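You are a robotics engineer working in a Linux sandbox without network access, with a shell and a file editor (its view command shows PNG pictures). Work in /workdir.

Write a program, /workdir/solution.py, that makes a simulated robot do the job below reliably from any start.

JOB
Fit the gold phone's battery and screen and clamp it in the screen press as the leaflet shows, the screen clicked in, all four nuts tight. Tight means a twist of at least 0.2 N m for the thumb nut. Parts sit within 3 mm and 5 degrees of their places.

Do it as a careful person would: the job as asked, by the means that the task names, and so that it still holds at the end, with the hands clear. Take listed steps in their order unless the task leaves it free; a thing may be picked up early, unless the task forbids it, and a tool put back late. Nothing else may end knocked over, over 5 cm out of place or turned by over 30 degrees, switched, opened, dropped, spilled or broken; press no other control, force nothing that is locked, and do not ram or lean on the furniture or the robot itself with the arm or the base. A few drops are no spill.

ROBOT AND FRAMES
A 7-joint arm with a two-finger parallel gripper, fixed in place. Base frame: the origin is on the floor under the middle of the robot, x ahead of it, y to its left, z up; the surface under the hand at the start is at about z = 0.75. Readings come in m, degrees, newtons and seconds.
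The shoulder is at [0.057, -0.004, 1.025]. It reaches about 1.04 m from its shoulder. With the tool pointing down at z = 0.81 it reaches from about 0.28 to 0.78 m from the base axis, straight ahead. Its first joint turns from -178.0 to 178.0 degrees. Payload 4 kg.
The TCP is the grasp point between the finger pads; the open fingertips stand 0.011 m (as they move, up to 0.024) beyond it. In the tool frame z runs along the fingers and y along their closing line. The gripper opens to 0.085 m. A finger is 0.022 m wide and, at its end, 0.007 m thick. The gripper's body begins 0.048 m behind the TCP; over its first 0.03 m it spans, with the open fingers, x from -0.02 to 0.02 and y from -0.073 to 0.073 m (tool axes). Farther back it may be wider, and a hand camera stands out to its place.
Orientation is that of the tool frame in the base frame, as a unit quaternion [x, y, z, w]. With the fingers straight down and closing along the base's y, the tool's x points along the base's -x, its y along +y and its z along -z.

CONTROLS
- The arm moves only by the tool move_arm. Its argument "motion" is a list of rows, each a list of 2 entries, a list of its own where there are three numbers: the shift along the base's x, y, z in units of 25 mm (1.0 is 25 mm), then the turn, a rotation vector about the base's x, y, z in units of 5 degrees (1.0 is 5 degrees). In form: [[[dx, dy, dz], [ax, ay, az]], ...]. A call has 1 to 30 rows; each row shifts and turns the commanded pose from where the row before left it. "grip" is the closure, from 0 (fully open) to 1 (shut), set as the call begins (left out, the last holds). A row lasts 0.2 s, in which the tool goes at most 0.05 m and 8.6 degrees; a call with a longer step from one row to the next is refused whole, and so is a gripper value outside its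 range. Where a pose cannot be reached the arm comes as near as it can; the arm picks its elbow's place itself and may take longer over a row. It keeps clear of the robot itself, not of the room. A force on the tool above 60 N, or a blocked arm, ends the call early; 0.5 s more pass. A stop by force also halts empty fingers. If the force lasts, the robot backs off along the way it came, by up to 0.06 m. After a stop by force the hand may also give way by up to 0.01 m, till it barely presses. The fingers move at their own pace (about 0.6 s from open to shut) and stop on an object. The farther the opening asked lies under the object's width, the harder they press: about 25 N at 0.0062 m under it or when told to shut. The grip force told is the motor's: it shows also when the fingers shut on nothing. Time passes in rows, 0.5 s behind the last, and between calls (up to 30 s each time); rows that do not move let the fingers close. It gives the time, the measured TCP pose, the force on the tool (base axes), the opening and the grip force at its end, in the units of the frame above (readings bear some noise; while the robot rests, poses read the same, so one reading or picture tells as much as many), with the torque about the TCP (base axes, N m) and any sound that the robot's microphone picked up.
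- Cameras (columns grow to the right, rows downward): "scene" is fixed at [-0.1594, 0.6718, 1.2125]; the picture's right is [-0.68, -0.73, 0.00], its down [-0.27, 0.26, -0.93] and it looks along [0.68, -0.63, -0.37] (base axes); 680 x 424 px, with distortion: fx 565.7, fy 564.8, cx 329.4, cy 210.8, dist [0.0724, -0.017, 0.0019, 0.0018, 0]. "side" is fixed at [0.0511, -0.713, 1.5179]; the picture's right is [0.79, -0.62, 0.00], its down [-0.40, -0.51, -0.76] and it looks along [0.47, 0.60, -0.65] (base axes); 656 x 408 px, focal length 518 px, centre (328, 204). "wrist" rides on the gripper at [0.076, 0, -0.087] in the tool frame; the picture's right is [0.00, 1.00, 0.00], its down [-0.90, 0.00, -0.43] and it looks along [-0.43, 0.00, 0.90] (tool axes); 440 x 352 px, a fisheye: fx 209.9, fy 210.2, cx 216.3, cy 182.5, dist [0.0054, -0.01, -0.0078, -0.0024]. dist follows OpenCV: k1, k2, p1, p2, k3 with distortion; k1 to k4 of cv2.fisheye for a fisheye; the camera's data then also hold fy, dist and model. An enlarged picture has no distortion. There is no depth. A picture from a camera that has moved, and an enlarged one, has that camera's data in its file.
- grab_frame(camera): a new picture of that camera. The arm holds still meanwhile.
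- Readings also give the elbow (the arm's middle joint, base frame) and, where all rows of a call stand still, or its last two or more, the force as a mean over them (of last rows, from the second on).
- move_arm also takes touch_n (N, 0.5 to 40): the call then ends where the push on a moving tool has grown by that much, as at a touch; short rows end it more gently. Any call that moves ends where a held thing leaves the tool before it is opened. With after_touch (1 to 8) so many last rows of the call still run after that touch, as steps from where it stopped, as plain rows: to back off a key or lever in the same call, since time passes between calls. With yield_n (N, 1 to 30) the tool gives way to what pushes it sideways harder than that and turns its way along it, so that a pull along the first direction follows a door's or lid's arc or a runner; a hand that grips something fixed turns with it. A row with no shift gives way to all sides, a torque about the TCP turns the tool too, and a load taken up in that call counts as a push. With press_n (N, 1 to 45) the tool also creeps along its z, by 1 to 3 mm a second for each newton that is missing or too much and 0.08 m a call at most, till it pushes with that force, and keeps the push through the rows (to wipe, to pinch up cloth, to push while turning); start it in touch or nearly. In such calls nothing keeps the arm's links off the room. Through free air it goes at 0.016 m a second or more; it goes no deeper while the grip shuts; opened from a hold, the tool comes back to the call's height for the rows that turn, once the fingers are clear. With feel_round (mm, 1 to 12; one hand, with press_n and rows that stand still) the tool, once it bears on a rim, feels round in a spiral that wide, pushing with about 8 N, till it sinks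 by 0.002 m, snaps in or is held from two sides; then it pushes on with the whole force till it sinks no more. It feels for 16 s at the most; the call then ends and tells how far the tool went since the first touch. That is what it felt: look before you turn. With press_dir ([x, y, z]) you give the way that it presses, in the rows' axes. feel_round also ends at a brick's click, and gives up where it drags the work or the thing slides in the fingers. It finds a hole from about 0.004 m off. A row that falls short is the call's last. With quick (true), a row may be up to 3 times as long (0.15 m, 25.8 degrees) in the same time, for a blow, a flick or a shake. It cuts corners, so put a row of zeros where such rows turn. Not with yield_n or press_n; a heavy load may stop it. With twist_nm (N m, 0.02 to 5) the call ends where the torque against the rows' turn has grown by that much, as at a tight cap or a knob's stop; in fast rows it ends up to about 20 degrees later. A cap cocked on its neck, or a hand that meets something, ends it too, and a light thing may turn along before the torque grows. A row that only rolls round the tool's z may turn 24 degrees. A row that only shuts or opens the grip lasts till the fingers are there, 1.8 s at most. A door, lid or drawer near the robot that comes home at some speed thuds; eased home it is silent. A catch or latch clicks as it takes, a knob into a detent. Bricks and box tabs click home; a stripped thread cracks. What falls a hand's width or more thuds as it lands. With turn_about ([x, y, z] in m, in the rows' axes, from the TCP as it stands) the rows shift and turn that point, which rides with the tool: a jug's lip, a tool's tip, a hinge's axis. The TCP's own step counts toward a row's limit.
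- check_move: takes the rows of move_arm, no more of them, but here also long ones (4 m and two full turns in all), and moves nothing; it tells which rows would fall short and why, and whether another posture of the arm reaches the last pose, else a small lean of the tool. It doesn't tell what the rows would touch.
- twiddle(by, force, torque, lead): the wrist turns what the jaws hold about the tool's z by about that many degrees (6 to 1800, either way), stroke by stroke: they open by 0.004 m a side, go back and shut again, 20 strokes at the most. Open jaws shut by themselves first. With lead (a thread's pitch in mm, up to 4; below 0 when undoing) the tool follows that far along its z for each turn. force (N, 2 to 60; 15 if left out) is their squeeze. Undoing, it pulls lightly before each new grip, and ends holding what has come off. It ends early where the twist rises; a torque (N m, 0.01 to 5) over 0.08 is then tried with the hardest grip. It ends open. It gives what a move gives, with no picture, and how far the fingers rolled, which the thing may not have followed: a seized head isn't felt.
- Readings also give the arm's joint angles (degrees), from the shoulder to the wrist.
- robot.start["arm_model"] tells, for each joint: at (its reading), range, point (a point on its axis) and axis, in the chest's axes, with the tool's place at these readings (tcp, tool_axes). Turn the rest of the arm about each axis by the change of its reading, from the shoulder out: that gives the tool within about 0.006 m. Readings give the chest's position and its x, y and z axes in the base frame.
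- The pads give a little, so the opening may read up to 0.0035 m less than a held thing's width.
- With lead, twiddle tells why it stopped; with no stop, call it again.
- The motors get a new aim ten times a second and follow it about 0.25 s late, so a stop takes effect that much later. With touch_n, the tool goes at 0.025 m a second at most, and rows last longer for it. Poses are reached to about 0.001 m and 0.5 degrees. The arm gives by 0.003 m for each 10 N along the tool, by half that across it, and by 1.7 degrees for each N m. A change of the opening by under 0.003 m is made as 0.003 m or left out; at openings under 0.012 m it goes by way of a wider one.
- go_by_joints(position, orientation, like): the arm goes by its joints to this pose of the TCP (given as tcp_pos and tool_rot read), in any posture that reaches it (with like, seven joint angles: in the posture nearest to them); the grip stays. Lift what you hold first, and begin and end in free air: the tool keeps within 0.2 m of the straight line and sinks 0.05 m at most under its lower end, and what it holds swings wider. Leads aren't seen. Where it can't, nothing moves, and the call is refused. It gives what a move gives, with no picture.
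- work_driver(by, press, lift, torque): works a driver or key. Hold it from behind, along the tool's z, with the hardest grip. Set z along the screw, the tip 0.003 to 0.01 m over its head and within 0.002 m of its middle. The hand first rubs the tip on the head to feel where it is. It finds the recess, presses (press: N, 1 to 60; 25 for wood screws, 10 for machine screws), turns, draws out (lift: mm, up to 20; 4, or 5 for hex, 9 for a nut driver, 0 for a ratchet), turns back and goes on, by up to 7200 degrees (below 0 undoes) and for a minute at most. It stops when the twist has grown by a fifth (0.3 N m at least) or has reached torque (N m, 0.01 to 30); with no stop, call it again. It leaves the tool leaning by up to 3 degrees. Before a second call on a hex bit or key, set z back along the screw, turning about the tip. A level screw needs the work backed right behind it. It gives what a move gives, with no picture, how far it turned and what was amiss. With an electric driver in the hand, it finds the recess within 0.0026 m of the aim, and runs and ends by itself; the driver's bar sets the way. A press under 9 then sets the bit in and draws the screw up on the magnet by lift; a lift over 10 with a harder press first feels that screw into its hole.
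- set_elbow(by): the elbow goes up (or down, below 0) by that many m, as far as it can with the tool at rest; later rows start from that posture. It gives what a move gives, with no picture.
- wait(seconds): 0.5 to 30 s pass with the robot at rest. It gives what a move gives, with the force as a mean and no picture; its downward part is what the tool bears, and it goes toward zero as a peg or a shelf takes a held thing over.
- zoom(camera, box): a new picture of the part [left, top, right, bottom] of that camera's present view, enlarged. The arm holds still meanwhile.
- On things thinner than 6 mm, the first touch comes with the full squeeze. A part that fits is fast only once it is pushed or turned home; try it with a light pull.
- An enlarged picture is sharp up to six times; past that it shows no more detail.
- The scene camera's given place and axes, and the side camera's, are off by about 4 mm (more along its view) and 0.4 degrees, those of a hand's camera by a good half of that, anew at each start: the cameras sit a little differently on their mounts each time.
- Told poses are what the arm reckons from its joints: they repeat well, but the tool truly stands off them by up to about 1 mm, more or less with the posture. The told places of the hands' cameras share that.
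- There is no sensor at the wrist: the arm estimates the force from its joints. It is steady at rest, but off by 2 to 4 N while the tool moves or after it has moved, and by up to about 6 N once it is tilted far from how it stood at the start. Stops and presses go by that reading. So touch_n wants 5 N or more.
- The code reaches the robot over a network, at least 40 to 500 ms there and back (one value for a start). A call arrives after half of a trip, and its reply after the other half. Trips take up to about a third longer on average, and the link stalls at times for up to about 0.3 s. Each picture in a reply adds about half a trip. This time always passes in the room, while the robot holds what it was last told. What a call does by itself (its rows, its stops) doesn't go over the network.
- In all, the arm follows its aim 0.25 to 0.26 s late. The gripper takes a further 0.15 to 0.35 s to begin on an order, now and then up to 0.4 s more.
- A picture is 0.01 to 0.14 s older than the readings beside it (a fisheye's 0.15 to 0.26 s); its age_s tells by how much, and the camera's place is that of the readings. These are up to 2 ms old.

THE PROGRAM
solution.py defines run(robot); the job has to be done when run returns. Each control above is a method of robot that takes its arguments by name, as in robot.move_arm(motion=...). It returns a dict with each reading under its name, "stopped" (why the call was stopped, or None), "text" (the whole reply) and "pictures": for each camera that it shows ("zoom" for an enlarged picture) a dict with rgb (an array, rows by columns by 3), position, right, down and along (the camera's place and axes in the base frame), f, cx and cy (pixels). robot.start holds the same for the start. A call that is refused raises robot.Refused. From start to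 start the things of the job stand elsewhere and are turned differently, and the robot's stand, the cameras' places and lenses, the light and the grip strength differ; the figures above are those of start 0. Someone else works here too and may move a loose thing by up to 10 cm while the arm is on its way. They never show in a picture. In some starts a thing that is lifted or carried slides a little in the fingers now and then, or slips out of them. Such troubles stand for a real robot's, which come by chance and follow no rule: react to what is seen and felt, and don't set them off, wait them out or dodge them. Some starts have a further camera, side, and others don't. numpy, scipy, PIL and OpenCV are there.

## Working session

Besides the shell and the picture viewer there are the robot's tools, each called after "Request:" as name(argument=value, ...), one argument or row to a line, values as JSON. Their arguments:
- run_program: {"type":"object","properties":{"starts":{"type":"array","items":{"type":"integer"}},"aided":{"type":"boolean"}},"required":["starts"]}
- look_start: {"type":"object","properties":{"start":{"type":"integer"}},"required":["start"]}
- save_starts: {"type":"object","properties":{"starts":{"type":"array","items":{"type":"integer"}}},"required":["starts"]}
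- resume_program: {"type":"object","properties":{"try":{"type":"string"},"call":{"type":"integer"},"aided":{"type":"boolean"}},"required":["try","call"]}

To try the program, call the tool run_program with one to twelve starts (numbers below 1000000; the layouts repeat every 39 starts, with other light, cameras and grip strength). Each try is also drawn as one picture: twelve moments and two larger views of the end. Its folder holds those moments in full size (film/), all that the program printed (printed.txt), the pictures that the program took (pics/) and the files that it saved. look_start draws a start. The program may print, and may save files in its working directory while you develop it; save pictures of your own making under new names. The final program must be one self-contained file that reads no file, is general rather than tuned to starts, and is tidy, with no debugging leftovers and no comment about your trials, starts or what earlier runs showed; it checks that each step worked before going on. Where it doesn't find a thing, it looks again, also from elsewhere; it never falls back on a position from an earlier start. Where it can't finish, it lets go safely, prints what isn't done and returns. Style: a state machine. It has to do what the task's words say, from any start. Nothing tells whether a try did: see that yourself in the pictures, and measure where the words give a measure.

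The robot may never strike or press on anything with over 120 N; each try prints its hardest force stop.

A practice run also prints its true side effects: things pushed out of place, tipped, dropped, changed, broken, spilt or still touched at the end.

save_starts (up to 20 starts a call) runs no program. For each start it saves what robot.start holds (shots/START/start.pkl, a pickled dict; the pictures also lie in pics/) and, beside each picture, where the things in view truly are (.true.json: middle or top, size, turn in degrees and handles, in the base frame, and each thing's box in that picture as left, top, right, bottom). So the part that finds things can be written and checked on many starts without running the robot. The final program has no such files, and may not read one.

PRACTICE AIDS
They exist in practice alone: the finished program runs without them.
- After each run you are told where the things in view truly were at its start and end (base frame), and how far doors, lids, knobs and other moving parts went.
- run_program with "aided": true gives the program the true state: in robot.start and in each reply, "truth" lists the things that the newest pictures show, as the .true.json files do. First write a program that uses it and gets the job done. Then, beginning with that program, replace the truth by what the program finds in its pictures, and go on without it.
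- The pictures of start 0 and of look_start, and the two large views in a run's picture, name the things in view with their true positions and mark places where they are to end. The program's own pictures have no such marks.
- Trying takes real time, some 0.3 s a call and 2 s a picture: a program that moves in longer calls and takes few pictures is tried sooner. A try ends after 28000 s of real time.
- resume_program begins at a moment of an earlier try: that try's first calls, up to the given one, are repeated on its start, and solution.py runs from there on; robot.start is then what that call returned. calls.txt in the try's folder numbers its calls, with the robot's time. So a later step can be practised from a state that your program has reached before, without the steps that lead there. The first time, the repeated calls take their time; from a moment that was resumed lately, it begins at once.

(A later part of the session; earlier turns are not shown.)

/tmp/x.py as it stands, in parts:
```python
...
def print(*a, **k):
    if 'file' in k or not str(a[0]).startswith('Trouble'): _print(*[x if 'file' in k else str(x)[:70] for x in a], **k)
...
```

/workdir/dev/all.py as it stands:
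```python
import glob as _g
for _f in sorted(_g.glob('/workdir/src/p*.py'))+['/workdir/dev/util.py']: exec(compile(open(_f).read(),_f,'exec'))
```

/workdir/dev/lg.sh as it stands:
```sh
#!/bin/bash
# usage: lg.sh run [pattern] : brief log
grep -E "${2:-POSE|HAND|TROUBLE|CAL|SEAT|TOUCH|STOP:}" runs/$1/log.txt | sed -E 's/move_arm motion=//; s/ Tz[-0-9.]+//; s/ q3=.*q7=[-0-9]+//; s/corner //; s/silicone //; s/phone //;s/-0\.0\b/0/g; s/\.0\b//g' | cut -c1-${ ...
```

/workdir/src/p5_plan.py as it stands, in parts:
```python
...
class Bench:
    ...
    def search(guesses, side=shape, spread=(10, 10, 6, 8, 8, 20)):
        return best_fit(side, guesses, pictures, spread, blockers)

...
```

```bash
cd /workdir && cat src/p2_shapes.py | sed -n 150,340p
```

```text
    return (plain_slab(length, width, height, radius, fillet, colour)
            .patch(colour, slab(length - 4, width - 4))
            .patch(colour, slab(length + 26, width + 26), slab(length + 8, width + 8), wanted=False))


def back_of(shape, colour):
    """How a slab looks when it lies upside down: plain from end to end."""
    length, width, _ = shape.size
    end = rectangle(length / 2 - 7, length / 2 - 2, 4 - width / 2, width / 2 - 4)
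    return (Shape(np.split(shape.corners, 2), colour, fillet=shape.fillet)
            .patch(colour, end).patch(colour, -end).patch(colour, slab(length - 30, width - 12))
            .patch(EDGE, slab(length + 5, width + 5), slab(length - 3, width - 3))
            .patch(EDGE, slab(length - 16, width - 16), wanted=False))


def stop_shape():
    def outline(inner):
        return np.array([(-14, -14), (14, -14), (14, inner), (inner, inner), (inner, 14), (-14, 14)], float)

    arms = [np.vstack([prism(rectangle(-14, x, -14, y), 0, 24), [*unit(bevel), -20.5 / 2 ** 0.5]])
            for x, y, bevel in ((14, -2, (0, 1, 1)), (-2, 14, (1, 0, 1)))]
    rings = [ring(outline(-2), 0), ring(outline(-2), 22.5), ring(outline(-3.5), 24)]
    return (Shape(rings, "red", arms, 1.5)
            .patch("red", circle(9)).patch("red", circle(36), circle(28), wanted=False))


def nut_shape():
    collar, head = circle(7.5, count=36), circle(12.6, count=36)
    rings = [ring(collar, 0), ring(collar, 6), ring(head, 6), ring(head, 16)]
    return (Shape(rings, "brass", [prism(collar, 0, 6), prism(head, 6, 16)], 1.0)
            .mark(DARK, circle(4.1)).mark(DARK, circle(3.7), 0)
            .patch("brass", circle(11), circle(5)).patch("brass", circle(26), circle(19), wanted=False))


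def body_shape():
    bay, speaker, shield = rectangle(-41, 25, -9, 23), rectangle(-55, -46, -21, 21), rectangle(37, 51, 0, 18)
    shape = (plain_slab(122, 58, 7.2, 6.5, 0.5, "gold").mark(DARK, slab(119, 55, 5))
             .mark(LIGHT, rectangle(35.5, 52.5, -2.0, 20.0, 1), 5)
             .mark(LIGHT, rectangle(-10, 20, -22.5, -14.5, 1), 5)
             .patch("gold", bay).patch("black", speaker).patch("grey", shield))
    within_rim = (np.abs(shape.surface[:, :2]) < (58, 26)).all(1)
    shape.surface[within_rim, 2] = np.minimum(shape.surface[within_rim, 2], 5)
    return shape


def battery_shape():
    return (plain_slab(68, 34, 4, 1.5, 0.5, "any").mark(LIGHT, rectangle(26.2, 33.2, -16, 16))
            .patch("slate", rectangle(-32, 23, -15, 15), rectangle(-28, 20, -5, 3))
            .patch("yellow", rectangle(28, 32, -14, 14))
            .patch("yellow", rectangle(16, 44, -24, 24), rectangle(24, 36, -18, 18), wanted=False))


def screen_shape():
    glass = rectangle(-51.7, 46, -24.3, 24.3)
    return (plain_slab(119, 55, 2, 5, 0.3, "white").mark(DARK, glass).patch("black", glass * 0.93)
            .patch("white", rectangle(48, 58, -24, 24)).patch("white", rectangle(-58, -53, -24, 24)))


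def plate_shape():
    return (plain_slab(122, 58, 9, 6.5, 1, "grey").patch("grey", slab(118, 54))
            .patch(EDGE, slab(127, 63), slab(119, 55)).patch(EDGE, slab(104, 40), wanted=False))


def bar_shape():
    return (one_colour_slab(118, 18, 12, 3, 0.5, "black")
            .mark(DARK, circle(3.3, -48, 0, 20)).mark(DARK, circle(3.3, 48, 0, 20)))


# ---------------------------------------------------------------- the parts

# A way to hold a part: the tool's axes at the point between the pads, the width held, how far the tips
# go beyond that point, and a cost. Only a pinch that costs under 10 will do for fitting the part.
Pinch = namedtuple("Pinch", "axes width depth cost")


def pinches(point, across, width, depth, cost=0, over=0):
    """Both pinches that close along a bearing, or, with the hand rolled over by 90 degrees, from top to foot."""
    return [Pinch(level_pose(*point, across + 90) @ turn(x=180 + over) @ turn(z=side), width, depth, cost)
            for side in (0, 180)]


def slab_pinches(width, height, tips, cost=0):
    """Pinches across a slab with the tips at a height, and from face to face for when it stands on an edge."""
    ways = [(width, height / 2 - tips, cost, 0), *((height, min(0, 14 - width / 2), 60, over) for over in (90, -90))]
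    return [pinch for x in (0, -20, 20, -35, 35, -50, 50) for held, depth, price, over in ways
            for pinch in pinches((x, 0, height / 2), 90, held, depth, price + abs(x) / 2, over)]


class Kind:
    """A kind of part and how it is handled.

    entry: the height over the press at which its foot first meets what guides it to its place
    lean: how far the hand may lean while fitting it
    blur: the pitch and the roll that the pictures do not tell from level
    spins: turns about its upright axis that leave it the same
    tumbles: the ways in which it can lie other than upright, as rotation vectors, the handiest first
    squeeze: how far under its width the jaws are set
    back: the colour of its underside, if that looks unlike its top"""

    def __init__(self, name, shape, holds, entry, lean=0, blur=(2.5, 6), spins=(0,), tumbles=(), squeeze=9, back=None):
        self.name, self.shape, self.pinches, self.entry, self.lean = name, shape, holds, entry, lean
        self.blur, self.spins, self.squeeze = blur, spins, squeeze
        self.back = back and back_of(shape, back)
        self.rests = [turn(*vector) for vector in ((0, 0, 0), *tumbles)]


ON_EDGE = [(42, 0, 0), (-42, 0, 0), (90, 0, 0)]
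END_OVER_END = [(42, 0, 0), (-42, 0, 0), (0, 78, 0), (0, -78, 0), (180, 0, 0)]
SIDE_OVER_SIDE = [(42, 0, 0), (-42, 0, 0), (78, 0, 0), (-78, 0, 0), (180, 0, 0)]
STOP = Kind("corner stop", stop_shape(),
            pinches((-8, 0, 15), 90, 28, 9) + pinches((0, -8, 15), 0, 28, 9)
            + pinches((12, -8, 15), 90, 12, 9, 30) + pinches((-8, 12, 15), 0, 12, 9, 30)
            + pinches((-5, -5, 12), 45, 24, 7, 60, over=90),
            PEG_HEIGHT, lean=12, blur=(3, 3), squeeze=OPEN,
            tumbles=[(90, 0, 0), (0, -90, 0), (-90, 0, 0), (0, 90, 0), (-63.6, 63.6, 0), (180, 0, 0)])
PAD = Kind("silicone pad", one_colour_slab(122, 58, 5, 6.5, 1, "blue"), slab_pinches(58, 5, -1),
           STOP_HEIGHT, lean=25, tumbles=ON_EDGE)
BODY = Kind("phone body", body_shape(), slab_pinches(58, 7, 0.5),
            STOP_HEIGHT, lean=25, tumbles=END_OVER_END, back="gold")
BATTERY = Kind("battery", battery_shape(), pinches((0, 0, 2), 0, 68, 1.5) + slab_pinches(34, 4, 0, cost=10),
               13, lean=12, blur=(4, 7), squeeze=4, tumbles=SIDE_OVER_SIDE, back="slate")
SCREEN = Kind("screen", screen_shape(), slab_pinches(55, 2, -2),
              STOP_HEIGHT, lean=10, squeeze=3, tumbles=END_OVER_END, back="white")
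CUSHION = Kind("cushion", one_colour_slab(122, 58, 6, 6.5, 1, "orange"), slab_pinches(58, 6, 0),
               STOP_HEIGHT, lean=25, tumbles=ON_EDGE)
PLATE = Kind("pressure plate", plate_shape(), slab_pinches(58, 9, 1.5), STOP_HEIGHT, lean=25, tumbles=ON_EDGE)
BAR = Kind("clamp bar", bar_shape(), slab_pinches(18, 12, 3),
           STUD_HEIGHT, lean=12, blur=(2.5, 4), spins=(0, 180), squeeze=OPEN, tumbles=ON_EDGE)
NUT = Kind("thumb nut", nut_shape(), [pinches((x, 0, 11), -90, 25.5, 6, 2 * abs(x))[0] for x in (0, -4, 4)],
           STUD_HEIGHT, blur=(7, 7), spins=range(0, 360, 15), squeeze=OPEN,
           tumbles=[(0, 49, 0), (0, -49, 0), (0, 90, 0), (0, -90, 0), (0, 135, 0), (180, 0, 0)])
FLAT = PAD, BODY, BATTERY, SCREEN, CUSHION, PLATE
KINDS = PAD, CUSHION, STOP, SCREEN, BODY, BAR, NUT, BATTERY, PLATE  # the most distinct come first


# ---------------------------------------------------------------- the press and its bench

# The press's frame: origin in the middle of its top, x toward its label, y toward the bench's front.
SIGNS = np.array([(1, -1), (-1, -1), (1, 1), (-1, 1)])
SCREWS = ring(SIGNS * (88.0, 50.0), 1.6)
PEGS = SIGNS * (67.5, 35.5)
STUDS = SIGNS * (28.0, 48.0)
LABEL = rectangle(82, 94, -18, 18, 2)
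PRESS = (Shape([ring(slab(196, 120, 6), -PRESS_HEIGHT), ring(slab(196, 120, 6), 0)], "grey").mark(DARK, LABEL)
         .patch("yellow", rectangle(84, 92, -16, 16))
         .patch("yellow", rectangle(72, 104, -28, 28), rectangle(80, 96, -20, 20), wanted=False)
         .patch("grey", rectangle(-110, 78, -70, 70))
         .patch("green", rectangle(-200, 200, -110, 170), rectangle(-135, 135, -111, 171)))
BENCH = np.array([-450.0, 420.0, -300.0, 228.0])
MATS = np.array([(-355, -132, -130, 190), (130, 350, -130, 190)])
LEAFLET = np.array([[0, 0.894, 0.447, 129.7], [0, -1, 0, -330], [1, 0, 0, -216], [-1, 0, 0, -216],
                    [0, 0, 1, -262], [0, 0, -1, -PRESS_HEIGHT]])


def fixed_points():
    """Points on what stands fixed on the bench: the press, the leaflet and the tray beside the bench."""
    posts = [ring(circle(3, x, y, 6), z) for places, top in ((STUDS, STUD_HEIGHT), (PEGS, PEG_HEIGHT))
             for x, y in places for z in np.arange(top, 0, -4)]
    leaflet = [(x, -136 - rise / 2, rise - PRESS_HEIGHT) for x in span(216, 12) for rise in range(0, 281, 10)]
    props = [(x, y, rise - PRESS_HEIGHT) for x in (-216, 216) for rise in range(0, 200, 12)
             for y in np.arange(-136 - rise / 2, -330, -12)]
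    tray = grid(np.arange(438, 600, 10), np.arange(-100, 200, 10), 22).reshape(-1, 3)
    return np.vstack([PRESS.surface[PRESS.surface[:, 2] > -12], *posts, leaflet, props, tray])


# ---------------------------------------------------------------- the hand's shape

CAMERA_IN_TOOL = shift(75.7, 0, -87.3) @ turn(y=-25.5) @ turn(z=90)


def tip_length(gap):
    """How far the fingertips stand beyond the TCP at an opening."""
    return float(np.interp(gap, (0, 17, 34, 47, 60, 73, 85), (24.3, 24.3, 23.2, 21.5, 19.0, 15.5, 11.2)))


def hand_boxes(gap):
    """Boxes (x0, x1, y0, y1, z0, z1) round the hand, in the tool's axes. The first two are the pads."""
    half, tip = gap / 2, tip_length(gap)
    finger = [(-11, 11, half, half + 7, tip - 38, tip),
              (-7.5, 7.5, half + 7, half + 14, tip - 42, tip - 6.5),
              (-14, 14, half, half + 33, tip - 62, tip - 42),
              (-20, 20, half / 2, min(half + 55, 75), -96, tip - 58)]
    both = [(x0, x1, *sorted((side * y0, side * y1)), z0, z1)
            for x0, x1, y0, y1, z0, z1 in finger for side in (-1, 1)]
    return np.array(both + [(-18, 18, -42, 42, -100, -48), (-61, 40, -42, 42, -150, -90),
                            (58, 98, -15, 15, -124, -84), (-46, 86, -50, 50, -330, -143)], float)


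def hand_solids(tool, gap):
    """The parts of the hand that its camera sees."""
    return [prism(rectangle(*box[:4]), *box[4:]) @ inverse(tool) for box in hand_boxes(gap)[:9]]
```

```bash
cd /workdir && cat src/p4_arm.py | sed -n 60,226p; cat dev/ev.sh dev/cut.sh; grep -h Trouble runs/023_start39/printed.txt | sort | uniq -c;  grep -h Trouble runs/023_start57/printed.txt | sort | uniq -c
```

```text
    wrist_bend = 180 - angle_between(wrist, UP) - at_wrist - pitch
    return (angle_between(wrist, UP) - at_shoulder > 5 and 8 < wrist_bend < 108
            and abs(wrist_roll(tool)) < 148 - 0.4 * angle_between(tool[:3, 2], -UP))


def poses_between(start, goal, step, turn_step, roll=0.0):
    """Evenly spaced tool poses up to the goal, which keep the wrist's roll within its range."""
    (heading, lean), (goal_heading, goal_lean) = attitude(start, roll), attitude(goal)
    way = goal[:3, 3] - start[:3, 3]
    count = int(max(norm(way) / step, (abs(goal_heading - heading) + norm(goal_lean - lean)) / turn_step)) + 1
    return [tool_pose(start[:3, 3] + t * way, heading + t * (goal_heading - heading), lean + t * (goal_lean - lean))
            for t in np.arange(1, count + 1) / count]


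class Arm:
    """The robot's controls in terms of poses. The aim is the pose last commanded."""

    def __init__(self, robot):
        self.robot = robot
        self.mount, self.gain = np.eye(4), np.ones(3, np.float32)
        self.reading = robot.wait(seconds=0.5)
        self.lens = Picture(robot.grab_frame(camera="wrist")["pictures"]["wrist"])
        self.aim = self.lens.told @ inverse(CAMERA_IN_TOOL)
        self.bias = np.array(self.reading["tcp_pos"]) * 1000 - self.aim[:3, 3]
        self.free_moves = 0
        self.heard = ""

    @property
    def tool(self):
        pose = shift(*np.array(self.reading["tcp_pos"]) * 1000 - self.bias)
        pose[:3, :3] = Rotation.from_quat(self.reading["tool_rot"]).as_matrix()
        return pose

    @property
    def gap(self):
        return self.reading["finger_gap"] * 1000

    @property
    def force(self):
        return np.array(self.reading["wrist_force"])

    @property
    def holds(self):
        return self.gap > 1 and self.reading["gripper_force"] > 2.5

    def call(self, control, **arguments):
        """Runs a control that gives readings, and tells why it stopped early, if it did."""
        try:
            self.reading = getattr(self.robot, control)(**arguments)
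        except self.robot.Refused as refusal:
            raise Trouble(f"{control} was refused: {refusal}") from None
        self.heard += self.reading["text"]
        return self.reading["stopped"]

    def take_aim_from_tool(self):
        self.aim, self.free_moves = self.tool, 0

    def rows_through(self, goals, step):
        rows, roll = [], self.reading["joint angles"][6]
        for goal in goals:
            for pose in map(eased, poses_between(self.aim, goal, step, 8.0, roll)):
                rows.append([((pose[:3, 3] - self.aim[:3, 3]) / 25).tolist(),
                             (turn_vector(pose @ inverse(self.aim)) / 5).tolist()])
                self.aim = pose
            roll = 0.0
        return rows

    def move(self, *goals, step=45.0):
        """Moves through free air and comes to rest."""
        rows = self.rows_through(goals, step) + [STILL]
        for first in range(0, len(rows), 30):
            stopped = self.call("move_arm", motion=rows[first:first + 30])
            if stopped:
                self.take_aim_from_tool()
                raise Trouble(f"a move was {stopped.split(';')[0]}")
        miss = inverse(self.aim) @ self.tool
        self.free_moves += 1
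        self.aim = nudged(self.aim, np.r_[miss[:3, 3], turn_vector(miss)] / min(self.free_moves, 4))
        if "out of reach" in self.reading["text"] and norm(miss[:3, 3]) + norm(turn_vector(miss)) > 4:
            self.take_aim_from_tool()
            raise Trouble("a pose was out of reach")

    def align(self, goal, tolerance=0.3):
        """Hops over a pose till the tool rests level with it, for the joints stick in very small moves."""
        self.move(goal, step=12)
        for attempt in range(8):
            self.settle()
            miss = (self.tool - goal)[:2, 3]
            if norm(miss) < tolerance + 0.03 * attempt:
                return
            self.aim = shift(*(self.tool - self.aim)[:2, 3] / 2) @ self.aim
            self.move(raised(goal, 4), raised(goal, 4), goal)

    def feel(self, goal, force=6.0, step=2.0):
        """Moves slowly toward a pose. Tells whether a touch ended the move."""
        step = max(step, norm(goal[:3, 3] - self.aim[:3, 3]) / 29)
        touched = bool(self.call("move_arm", motion=self.rows_through([goal], step), touch_n=force))
        if touched:
            self.take_aim_from_tool()
        return touched

    def press(self, force, seconds=1.0, **options):
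        """Pushes along the fingers."""
        stopped = self.call("move_arm", motion=[STILL] * round(seconds / 0.2), press_n=force, **options)
        self.take_aim_from_tool()
        return stopped

    def load(self, force, unloaded):
        """Makes the push straight down and this strong, given the force that is read in free air."""
        inward = unit((SHOULDER - self.tool[:3, 3]) * (1, 1, 0))
        for _ in range(6):
            excess = self.force - unloaded - force * UP
            if abs(excess[2]) < 2.0 and norm(excess[:2]) < 3.5:
                break
            step = GIVE * (excess * (0.6, 0.6, 1) - inward * excess[2] * 0.3)
            self.call("move_arm", motion=[[(step / 50).tolist(), [0, 0, 0]]] * 2 + [STILL] * 2)
        self.take_aim_from_tool()

    def screw(self, point, degrees, pitch):
        """Turns clockwise about the upright axis through a point, following a thread."""
        self.call("move_arm", motion=[[[0, 0, -pitch * 8 / 360 / 25], [0, 0, -8 / 5]]] * round(degrees / 8),
                  turn_about=((point - self.tool[:3, 3]) / 1000).tolist())
        self.settle()
        self.take_aim_from_tool()

    def grip(self, gap):
        self.call("move_arm", motion=[STILL], grip=float(np.clip(1 - gap / OPEN, 0, 1)))

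    def unwind(self, goal):
        """Goes to a pose in free air by the joints, into the posture with the elbow up."""
        self.call("go_by_joints", position=(goal[:3, 3] / 1000).tolist(),
                  orientation=Rotation.from_matrix(goal[:3, :3]).as_quat().tolist(),
                  like=[azimuth(goal[:3, 3]), 15, 0, 100, 0, 65, wrist_roll(goal)])
        self.take_aim_from_tool()

    def raise_elbow(self):
        if abs(self.reading["joint angles"][2]) > 35:
            self.call("set_elbow", by=0.3)

    def picture_of(self, data):
        picture = Picture(data, self.mount, gap=self.gap)
        picture.tool = picture.told @ inverse(CAMERA_IN_TOOL)
        picture.rgb *= self.gain
        return picture

    def settle(self):
        """Waits till the tool rests, since a picture is older than the pose told with it."""
        for _ in range(4):
            before = self.tool
            self.call("wait", seconds=0.5)
            if norm(self.tool[:3, 3] - before[:3, 3]) < 0.15:
                return

    def look(self):
        self.settle()
        return self.picture_of(self.robot.grab_frame(camera="wrist")["pictures"]["wrist"])

    def zoom(self, points, margin=8.0):
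        """An enlarged picture of the hand camera that shows some points with a margin round them."""
        self.settle()
        local = apply(inverse(self.tool @ CAMERA_IN_TOOL @ self.mount), points)
        pixels = self.lens.pixels_of(local)
        middle = (pixels.min(0) + pixels.max(0)) / 2
        half = np.ptp(pixels, axis=0).max() / 2 + margin * self.lens.focal[0] / norm(local.mean(0))
        size = self.lens.rgb.shape[1::-1]
        box = np.r_[np.clip(middle - half, 0, np.subtract(size, 40)), np.clip(middle + half, 40, size)]
        return self.picture_of(self.robot.zoom(camera="wrist", box=[int(v) for v in box])["pictures"]["zoom"])
#!/bin/bash
# usage: ev.sh run start-pattern lines [extra pattern] : events only
dev/lg.sh $1 "POSE|HAND|TROUBLE|GRASP|== (park|try_again)|feel_round|$2${4:+|$4}" 400 | awk "/$2/{f=1} f" | sed -E 's/thumb //; s/clamp //; s/ prior \([^)]*\) ->//; s/ after.*//; s/ lead=1 torque=0.3 force=20 t[0-9.]+//; s/ press_n.*-1\] t[0-9.]+/ FR/; s/ t[0-9.]+ \(/ (/; s/stopped in row [0-9]+//; s/ [0-9.]+s$//; s/Pinch.point=//; s/, heading.*cost=[0-9.]+.//; s/np.float64//; s/, /,/g' | cut -c1-115 | head -$3
#!/bin/bash
# usage: cut.sh run pattern lines [nth] : raw log after the nth match, compact
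awk -v n=${4:-1} "/$2/{c++} c>=n" runs/$1/log.txt | grep -v -E ' (wait|zoom|grab_frame) ' | head -$3 | sed -E 's/move_arm motion=//; s/ Tz[-0-9.]+//; s/ q3=.*q7=[-0-9]+//; s/ t[0-9.]+ \(/ (/; s/corner |silicone |phone |thumb |clamp |pressure //; s/-0\.0\b/0/g; s/\.0\b//g; s/, /,/g; s/stopped in row//; s/ after #.*//' | cut -c1-${W:-140}
```

```bash
cd /workdir && grep -h TROUBLE runs/023_start39/log.txt | cut -c1-150 | sed -E 's/t[0-9.]+//' | sort | uniq -c | head; dev/cut.sh 023_start39 'GRASP.*cushion' 45
```

```text
      5 !! TROUBLE in carry synthetic drop
      1 !! TROUBLE in inspect the corner stop is not seen where it was expected
      8 !! TROUBLE in pick the fingers have shut on more than the cushion
```

```bash
cd /workdir && grep -n -B14 -m2 'shut on more' runs/023_start39/log.txt | grep -v -E ' (wait|zoom|grab_frame) ' | cut -c1-220; cat dev/hooks.py | head -80
```

```text
1012-  POSE cushion prior (-203.3 61.8 -1.9|0.0 0.0 -0.0) -> (-204.6 61.6 -2.0|0.0 0.0 0.1) 0.90 1.00 0.5s
1013-== plan fit cushion [10] after #779
1014-  GRASP (0.0 -0.0 19.4|-0.0 0.0 -0.0) w58/72 c11 F 0.2s
1015-== pick fit cushion [10] after #779
1016-#780 move_arm motion=1 grip=0.15 t1544.4 (-208.8 60.6 78.6|-0.0 -0.2 3.5) F[-1.7, -0.7, -0.8] Tz0.18 g72.5/0.1 q3=-27 q7=103  
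1017-#781 move_arm motion=2 t1545.9 (-205.0 60.7 58.6|-0.1 -0.1 0.2) F[-2.1, 0.7, 0.2] Tz0.21 g72.5/0.0 q3=-25 q7=99  
1021-#785 move_arm motion=9 touch_n=8 t1552.3 (-204.8 60.8 16.0|-0.0 -0.2 -0.1) F[-2.6, 0.1, 2.2] Tz0.02 g72.5/0.2 q3=-24 q7=97  
1024-#788 move_arm motion=1 grip=0.42 t1557.2 (-204.9 60.8 16.6|-0.0 -0.2 -0.2) F[-2.6, -0.8, 2.1] Tz0.09 g55.9/26.2 q3=-24 q7=97  
1025:!! TROUBLE in pick the fingers have shut on more than the cushion
--
1068-  POSE cushion prior (-206.2 62.4 -1.9|0.0 0.0 -0.0) -> (-204.7 60.6 -2.1|-0.0 0.0 0.0) 0.89 1.00 0.6s
1069-== plan fit cushion [10] after #822
1070-  GRASP (-0.0 0.0 19.4|0.0 0.0 -0.0) w58/72 c11 F 0.1s
1071-== pick fit cushion [10] after #822
1072-#823 move_arm motion=1 grip=0.15 t1629.5 (-211.9 52.0 78.4|-0.0 0.0 3.4) F[-2.9, 0.1, -0.8] Tz-0.07 g72.0/0.0 q3=-30 q7=100  
1073-#824 move_arm motion=2 t1631.0 (-205.0 60.6 57.9|-0.0 0.0 0.4) F[-1.7, -0.5, -0.9] Tz0.13 g72.0/0.2 q3=-29 q7=96  
1076-#827 move_arm motion=9 touch_n=8 t1636.1 (-204.6 60.1 15.4|-0.0 0.0 -0.2) F[-2.7, -0.4, -2.2] Tz0.06 g72.0/0.0 q3=-27 q7=94  
1079-#830 move_arm motion=1 grip=0.42 t1640.8 (-204.7 60.1 15.9|-0.0 0.0 -0.2) F[-2.8, -0.7, -2.1] Tz0.01 g55.9/26.8 q3=-27 q7=94  
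1080:!! TROUBLE in pick the fingers have shut on more than the cushion
_Job = Job
def _kind_of(shape): return ([k for k, v in globals().items() if isinstance(v, Kind) and v.shape is shape and k.isupper()] or ['PRESS'])[0]
def _keep(tag, pics, **k):
    J = CUR[0]
    with open('fits.pkl', 'ab') as o:
        b = J.bench
        pickle.dump(dict(tag=tag, n=J.arm.robot.n, pics=[(p.meta, p.gap) for p in pics], mount=J.arm.mount, gain=J.arm.gain, press=b and b.press, truth=J.arm.robot.truth,
                         risers=b and {_kind_of(k.shape): p for k, p in b.risers.items()}, loose=b and [(_kind_of(t.shape), t.pose) for t in b.loose], fitted=b and [(_kind_of(t.shape), t.pose) for t in b.fitted], **k), o)
CUR = [None]
def _P(): return CUR[0].bench.press
_fp = find_pose
def find_pose(bench, thing, pictures):
    t = time.process_time(); f = _fp(bench, thing, pictures)
    _keep('pose', pictures, kind=_kind_of(thing.shape), prior=thing.pose, sight=thing.sight, pose=f.pose, support=f.support, in_view=f.in_view, state=CUR[0].now)
    say('  POSE', thing.kind.name, 'prior', pp(thing.pose, _P()), '->', pp(f.pose, _P()), '%.2f %.2f %.1fs' % (f.support, f.in_view, time.process_time() - t)); return f
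_fh = find_in_hand
def find_in_hand(thing, in_tool, picture, *a):
    r = _fh(thing, in_tool, picture, *a)
    _keep('hand', [picture], kind=_kind_of(thing.shape), in_tool=in_tool, seen=r, state=CUR[0].now)
    say('  HAND', thing.kind.name, None if r is None else pp(r, in_tool)); return r
_st = spot_things
def spot_things(bench, pictures, kind, *a):
    r = _st(bench, pictures, kind, *a)
    if kind is NUT: _keep('survey', pictures)
    say('  SPOT', kind.name, ' '.join('%.2f@%.0f,%.0f' % (s, *apply(inverse(_P()), t.middle)[:2]) for s, t in sorted(r, key=lambda x: -x[0])[:6])); return r
_pg = plan_grasp
def plan_grasp(*a):
    if len(a) < 6: return _pg(*a)
    t = time.process_time(); g = _pg(*a)
    say('  GRASP', g and '%s w%.0f/%.0f c%.0f %s%s' % (pp(g.tool @ turn(x=180), g.pose), g.width, g.opening, g.cost, 'F' * bool(g.final), 'S' * bool(g.scrapes)), '%.1fs' % (time.process_time() - t)); return g
_cal = calibrate
def calibrate(pictures, press):
    r = _cal(pictures, press); _keep('cal', pictures, guess=press, result=r); say('  CAL', pp(r[0]), pp(r[1]), 'guess', pp(press, r[1]), r[2]); CUR[0].arm.robot.frame = r[1]; return r
def _dump(J, name):
    b = J.bench
    if b is None: return
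    T = lambda t: (_kind_of(t.shape), t.pose, t.measured, t is J.thing)
    with open('states.pkl', 'ab') as o:
        pickle.dump(dict(v2=1, n=J.arm.robot.n, state=name, mount=J.arm.mount, gain=J.arm.gain, press=b.press, risers={_kind_of(k.shape): p for k, p in b.risers.items()}, loose=[T(t) for t in b.loose], fitted=[T(t) for t in b.fitted],
                         left=len(J.steps), grasp=J.grasp and tuple(J.grasp), in_tool=J.in_tool, surveys=J.surveys, unloaded=J.unloaded), o)
def _load(J, S):
    J.arm.mount, J.arm.gain = S['mount'], S['gain']; b = J.bench = Bench(S['press']); J.arm.robot.frame = b.press
    b.risers = {globals()[k]: p for k, p in S['risers'].items()}
    for lst, key in ((b.loose, 'loose'), (b.fitted, 'fitted')):
        for k, pose, m, cur in S[key]:
            t = Thing(globals()[k], pose); t.measured = m; lst.append(t)
            if cur: J.thing = t
    J.steps = list(STEPS[len(STEPS) - S['left']:]); J.in_tool = S['in_tool']; J.surveys = S['surveys']; J.unloaded = S['unloaded']
    if S['grasp']: g = S['grasp']; J.grasp = Grasp(*g)
def _wrap(name):
    f = getattr(Job, name)
    def g(self):
        self.now = name; _dump(self, name)
        say('==', name, self.steps and f'{self.steps[0].action} {self.steps[0].kind.name} [{len(STEPS) - len(self.steps)}]', f'after #{self.arm.robot.n}')
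        if name == 'insert': say('  SEAT', pp(self.target @ inverse(self.in_tool) @ turn(x=180), _P()))
        try:
            r = BEFORE(self, name)
            return r() if r else f(self)
        except Trouble as e:
            say('!! TROUBLE in', name, e); raise
    setattr(Job, name, g)
STATES = 'find_press calibrate survey locate plan pick park carry insert try_again start_thread release inspect click_in run_down tighten recover finish give_up push take_off seat refit'.split()
for _n in STATES:
    if hasattr(Job, _n): _wrap(_n)
def BEFORE(J, name): return None
def run(robot):
    spy = Spy(robot); J = CUR[0] = Job(spy); spy.bias = J.arm.bias
    if STATE:
        S = pickle.loads(bytes.fromhex(STATE)); _load(J, S); first = getattr(J, S['state']); real = J.find_press
        J.find_press = first
    try: J.run()
    except SystemExit: pass
    except Exception:
        say(traceback.format_exc()); print(traceback.format_exc()[-600:])
    say('END cpu', time.process_time())
```

```bash
cd /workdir && cat > /tmp/gaps.py <<'E'
import glob,re,collections,sys
import numpy as np
D=collections.defaultdict(list)
for f in sorted(glob.glob('runs/02[23]*/log.txt')):
    w=None;kind=None;st=None;n=0
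    for l in open(f):
        m=re.search(r'GRASP .* w(\d+)/',l)
        if m: w=float(m[1])
        m=re.match(r'== (\w+) (.*?) \[',l)
        if m: st,kind=m[1],m[2];n=0
        if st=='pick' and 'grip=' in l:
            n+=1
            if n==2:
                g=float(re.search(r' g([\d.]+)/',l)[1]) if re.search(r' g([\d.]+)/',l) else 0
                D[(kind,w)].append(round(g-w,1))
for k,v in sorted(D.items()): print(k,len(v),np.percentile(v,[0,10,50,90,100]).round(1))
E
python /tmp/gaps.py; python dev/pf.py '023*' | cut -c1-200 | head -50
```

```text
('fit battery', 34.0) 10 [-4.1 -3.9  1.4  3.4  4.4]
('fit battery', 68.0) 44 [-3.6 -3.1  0.   0.2  2.7]
('fit clamp bar', 12.0) 2 [-0.2 -0.2 -0.1 -0.   0. ]
('fit clamp bar', 18.0) 65 [-18.   -0.1   0.    0.3   1.2]
('fit clamp bar', 19.0) 3 [-1.  -0.9 -0.5 -0.2 -0.1]
('fit clamp bar', 20.0) 1 [-1. -1. -1. -1. -1.]
('fit corner stop', 12.0) 4 [-0.1 -0.1  0.   0.   0. ]
('fit corner stop', 24.0) 3 [0.  0.  0.1 0.3 0.4]
('fit corner stop', 28.0) 121 [-0.1 -0.1  0.1  0.1  0.4]
('fit cushion', 58.0) 44 [-2.6 -2.6 -2.1 -1.6 -1.6]
('fit phone body', 58.0) 35 [-0.1  0.   0.   0.1  0.5]
('fit pressure plate', 58.0) 35 [-0.1 -0.1  0.   0.1  0.1]
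('fit screen', 55.0) 26 [-0.3 -0.3 -0.2  0.2  0.3]
('fit silicone pad', 5.0) 1 [-0.2 -0.2 -0.2 -0.2 -0.2]
('fit silicone pad', 55.0) 1 [-0.7 -0.7 -0.7 -0.7 -0.7]
('fit silicone pad', 58.0) 33 [-8.9 -6.7  0.   0.1  0.1]
('fit thumb nut', 26.0) 79 [-4.1 -1.2 -0.4  0.   0.4]
023s46 349 battery empty  (-6 8 10|0 2 -0)(0 0 17|0 0 -90) w68/75 c85 F F[0, 0, 1]  g64
023s46 428 battery empty  (-8 8 13|-0 -0 -0)(0 0 23|-0 0 180) w34/48 c71  F[1, -0, -0]  g30
stop {'ok': 71, 'carry:left': 1, 'pick:moved': 1}
pad {'ok': 14}
body {'ok': 17}
battery {'ok': 15, 'pick: on more than the battery': 3, 'pick:empty': 2}
screen {'ok': 10}
cushion {'pick: on more than the cushion': 16, 'ok': 13}
plate {'ok': 19}
bar {'ok': 22}
nut {'ok': 27, 'park:left': 2}
```

```bash
cd /workdir && dev/ev.sh 023_start48 'POSE' 70
```

```text
  POSE stop (-1.7 147.5 34.3|68.6 77.4 -67.8) 0.49 0.41
!! TROUBLE in inspect the stop is not seen where it was expected
  POSE stop (90.1 179.5 -13.6|-0.3 0 -27.5) 0.95 1.00
  POSE stop (133 155.6 -10.4|10.2 -4.4 -67.7) 0.93 1.00
  GRASP (12 -8 30.3|0 0 0) w12/26 c85 
== park fit stop [0]
  HAND stop (0.3 0 0|0 0 0)
  POSE stop (59.6 120.1 -13.9|-0.1 -0.2 -90.1) 0.97 1.00
  GRASP (0 -6.5 30.7|0 6 90) w28/42 c15 F
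!! TROUBLE in carry a move was : the held thing left the tool
  POSE stop (50.7 -26.2 6.5|-90.9 -29.8 126.2) 0.19 0.62
!! TROUBLE in inspect the stop is not seen where it was expected
  POSE stop (40.2 -52.4 14.4|90 0.2 120.7) 0.86 1.00
  POSE stop (90 179.9 -13.7|0 0.5 -27.6) 0.93 1.00
  GRASP (0 -8 29.6|0 0 -90) w28/42 c54 
== park fit stop [0]
  HAND stop (0 0.4 0|0 0 0)
  POSE stop (60.5 119.4 -13.5|-0.1 0.6 -29.8) 0.96 1.00
  GRASP (0 -8 29.6|0 0 -90) w28/42 c60 
== park fit stop [0]
  HAND stop (0 0.2 0|0 0 0)
  POSE stop (45.4 119.1 -13.5|-0.1 -0.1 -29.9) 0.97 1.00
  GRASP (-8 0 29.6|0 0 0) w28/42 c52 
== park fit stop [0]
  HAND stop (-0.6 0.1 0|0 0 0)
  POSE stop (30.2 119.7 -13.9|-0.1 -0.2 -30.1) 0.87 1.00
  GRASP (0 -8 29.6|0 0 -90) w28/42 c54 
== park fit stop [0]
  HAND stop (0 0 0|0 0 0)
  POSE stop (30.6 119.2 -13.7|-0.1 0 -29.7) 0.98 1.00
  GRASP (-8 0 29.6|0 0 0) w28/42 c53 
  POSE stop (47.8 121.9 -13.7|-0.1 0.4 -11.7) 0.97 1.00
  GRASP (0 -8 29.6|0 0 -90) w28/42 c52 
  POSE stop (66.2 122.9 -13.8|0 0.2 -1.1) 0.97 1.00
  GRASP (-8 0 29.6|0 0 0) w28/42 c54 
  POSE stop (85.2 122.7 -13.6|-0.1 -0.1 -0.1) 0.97 1.00
  GRASP (0 -8 29.6|0 0 -90) w28/42 c52 
  POSE stop (102.4 122.4 -13.8|-0.1 0.5 -0.5) 0.95 1.00
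  GRASP (-8 0 29.6|0 0 0) w28/42 c52 
== park fit stop [0]
  HAND stop (-0.5 0 0|0 0 0)
  POSE stop (75.8 120 -13.9|-0.2 -0.1 0) 0.92 1.00
  GRASP (0 -8 29.6|0 0 -90) w28/42 c54 
== park fit stop [0]
  HAND stop (0 0.3 0|0 0 0)
  POSE stop (60.1 120.1 -13.6|0 0 0.5) 0.97 1.00
  GRASP (0 -8 29.6|0 0 -90) w28/42 c58 
  POSE stop (75.8 124.7 -13.6|0 0 11.7) 0.98 1.00
  GRASP (-8 0 29.6|0 0 0) w28/42 c54 
== park fit stop [0]
  HAND stop (-0.4 0 0|0 0 0)
  POSE stop (76.4 120.1 -13.5|-0.2 0 0.4) 0.91 1.00
  GRASP (0 -8 29.6|0 0 -90) w28/42 c52 
== park fit stop [0]
  HAND stop (0 0.1 0|0 0 0)
  POSE stop (59.7 119.8 -14.2|-0.2 0.1 0) 0.95 1.00
  GRASP (0 -8 29.6|0 0 -90) w28/42 c58 
== park fit stop [0]
  HAND stop (0 0 0|0 0 0)
  POSE stop (45.7 119.9 -13.8|0 0.2 -0.1) 0.98 1.00
  GRASP (0 -8 29.6|0 0 -90) w28/42 c60 
```

```bash
cd /workdir && dev/ev.sh 023_start53 'fit thumb nut' 75 '== (push|survey|run_down|start_thread)' | cut -c1-125
```

```text
== locate fit nut [14]
== inspect fit nut [14]
  POSE nut (237.4 -96.3 4.2|170.6 21.6 -129.9) 0.11 1.00
!! TROUBLE in inspect the nut is not seen where it was expected
== recover fit nut [14]
== survey fit nut [14]
== locate fit nut [14]
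== inspect fit nut [14]
  POSE nut (366.9 8 -13.8|-0.8 2.5 54.3) 0.78 1.00
== plan fit nut [14]
  GRASP (0 0 28.8|0 0 0) w26/40 c11 F
== pick fit nut [14]
== carry fit nut [14]
!! TROUBLE in carry synthetic drop
== recover fit nut [14]
== inspect fit nut [14]
  POSE nut (55.3 -46.9 5.7|-8 -49.5 74.2) 0.68 1.00
== plan fit nut [14]
  GRASP None
== push fit nut [14]
== inspect fit nut [14]
  POSE nut (50.7 -47.4 6.1|15.3 -48.6 40.2) 0.84 0.85
  POSE nut (50.9 -47.2 5.5|-11.8 49.8 -135.6) 0.78 0.84
== plan fit nut [14]
  GRASP None
== push fit nut [14]
== inspect fit nut [14]
  POSE nut (50.8 -45.7 6.3|19.7 45.5 -74.9) 0.87 0.87
== plan fit nut [14]
  GRASP (-13.7 0 32|0 -42 0) w26/40 c215 
== pick fit nut [14]
== park fit nut [14]
  HAND nut (-1 0 -2.3|0 -1 0)
!! TROUBLE in park a move was : the held thing left the tool
== recover fit nut [14]
== inspect fit nut [14]
  POSE nut (60.8 -18 58.8|169.7 42.3 129.1) 0.16 0.88
!! TROUBLE in inspect the nut is not seen where it was expected
== recover fit nut [14]
== survey fit nut [14]
== locate fit nut [14]
== inspect fit nut [14]
  POSE nut (334.4 196.4 -14.3|3.7 1.2 -171.3) 0.79 1.00
== plan fit nut [14]
  GRASP (0 0 28.8|0 0 0) w26/40 c11 F
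== pick fit nut [14]
== carry fit nut [14]
  HAND nut (-0.8 0 0|0 0 0)
== insert fit nut [14]
== start_thread fit nut [14]
== release fit nut [14]
== run_down run down nut [15]
== locate fit nut [16]
== inspect fit nut [16]
  POSE nut (134.3 -125.9 5.3|179.8 2.2 102.1) 0.69 1.00
== plan fit nut [16]
  GRASP (3.5 0 -12.2|-180 12 -180) w26/40 c354 
== pick fit nut [16]
== park fit nut [16]
  HAND nut (0.5 0 0|0 0 0)
!! TROUBLE in park a move was : the held thing left the tool
== recover fit nut [16]
== inspect fit nut [16]
  POSE nut (111.3 -66.7 -20|10.3 -6.4 135.7) 0.48 0.71
!! TROUBLE in inspect the nut is not seen where it was expected
== recover fit nut [16]
== survey fit nut [16]
== locate fit nut [16]
== inspect fit nut [16]
  POSE nut (352.6 122.7 -11.6|-17.1 -8.2 -110.2) 0.77 1.00
== plan fit nut [16]
  GRASP (0.1 0 29.1|0 0 0) w26/40 c59 
== pick fit nut [16]
== park fit nut [16]
  HAND nut (0.3 0 0|0 0 0)
```

```bash
cd /workdir && cat dev/tt.py; cat dev/x4.py; cat dev/x_common.py dev/x_common2.py | head -70
```

```text
# truth of named things at given call numbers, in the press frame: tt.py run 'name,name' n...
exec(open('dev/all.py').read())
run=sys.argv[1].replace('s','_start'); R=records(f'runs/{run}/replies.pkl'); P=states(run)[-1]['press']; y0=bearing(P[:3,0])
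for n in map(int,sys.argv[3:]):
    r=R[n-1][2]; T=r.get('truth') or []; T=T['things'] if isinstance(T,dict) else T
    print(n,R[n-1][0],'T',r.get('wrist_torque') and (np.array(r['wrist_torque'])@P[:3,:3]).round(2),' '.join(f"{t['name'][-4:]}{apply(inverse(P),np.array(t['centre'])*1000).round(1)}y{wrap(t['yaw']-y0):.0f}t{t['tilt']}" for t in T if 'centre' in t and any(k in t['name'] for k in sys.argv[2].split(','))).replace('  ',' '))
CAP = 2600
def TRIAL(J, name, w):
    k = J.thing and J.thing.kind
    if name == 'carry' and (k is not STOP or len(J.fitted(STOP)) == 3) and once('drop', len(J.steps)): drop(J, 7, 0.7, 1.1)
    if name == 'run_down':
        if len(J.fitted(NUT)) > 1: print('far enough'); raise SystemExit
        return J.step_done
X0 = {0: 0.4568, 1: 0.4222, 2: 0.3875, 3: 0.5399, 4: 0.4883, 5: 0.3922, 6: 0.4537, 7: 0.4237, 8: 0.4148, 9: 0.3771, 10: 0.4495, 11: 0.4649, 12: 0.3688, 13: 0.3008, 14: 0.3358, 15: 0.3736, 16: 0.3517, 17: 0.4204, 18: 0.4402, 19: 0.4522}
def which(J):
    x = J.arm.robot.start['tcp_pos'][0]; k = min(X0, key=lambda k: abs(X0[k] - x)); return k if abs(X0[k] - x) < 4e-4 else None
MOST_ATTEMPTS = 20
CAP = 3000
_print = print
def print(*a, **k):
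    if 'file' in k or not str(a[0]).startswith('Trouble'): _print(*[x if 'file' in k else str(x)[:70] for x in a], **k)
DONE = set()
def once(*key):
    if key in DONE: return False
    DONE.add(key); return True
def drop(J, seed=0, lo=0.0):
    arm = J.arm; k = J.thing.kind; rng = np.random.default_rng([seed, which(J) or 0, len(J.steps)])
    goal = raised(J.target @ inverse(J.in_tool), J.bench.press[2, 3] + (30 if k is STOP else 62) - J.target[2, 3])
    rows = arm.rows_through(plan_route(J.bench, arm.aim, goal, arm.gap, J.thing, J.in_tool), 22)
    n = max(0, int(len(rows) * rng.uniform(lo, 1.0)) - 3)
    if n: arm.call('move_arm', motion=rows[:n][:30])
    arm.call('move_arm', motion=rows[n:n + 5], grip=float(max(0, 1 - (arm.gap + 5) / OPEN)))
    raise Trouble('synthetic drop')
def BEFORE(J, name):
    if J.arm.reading['clock'] > CAP and name in ('locate', 'survey'): raise SystemExit
    return TRIAL(J, name, which(J))
def drop(J, seed=0, lo=0.0, hi=1.1):
    arm = J.arm; k = J.thing.kind; rng = np.random.default_rng([seed, int(J.arm.robot.start["tcp_pos"][0] * 1e4), len(J.steps)])
    goal = raised(J.target @ inverse(J.in_tool), J.bench.press[2, 3] + (30 if k is STOP else 62) - J.target[2, 3])
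    rows = arm.rows_through(plan_route(J.bench, arm.aim, goal, arm.gap, J.thing, J.in_tool), 22)
    n = int(len(rows) * rng.uniform(lo, hi))
    if n: arm.call('move_arm', motion=rows[:n][:30])
    arm.call('move_arm', motion=(rows[n:n + 2] + [STILL])[:2], grip=float(max(0, 1 - (arm.gap + 5) / OPEN)))
    raise Trouble('synthetic drop')
```

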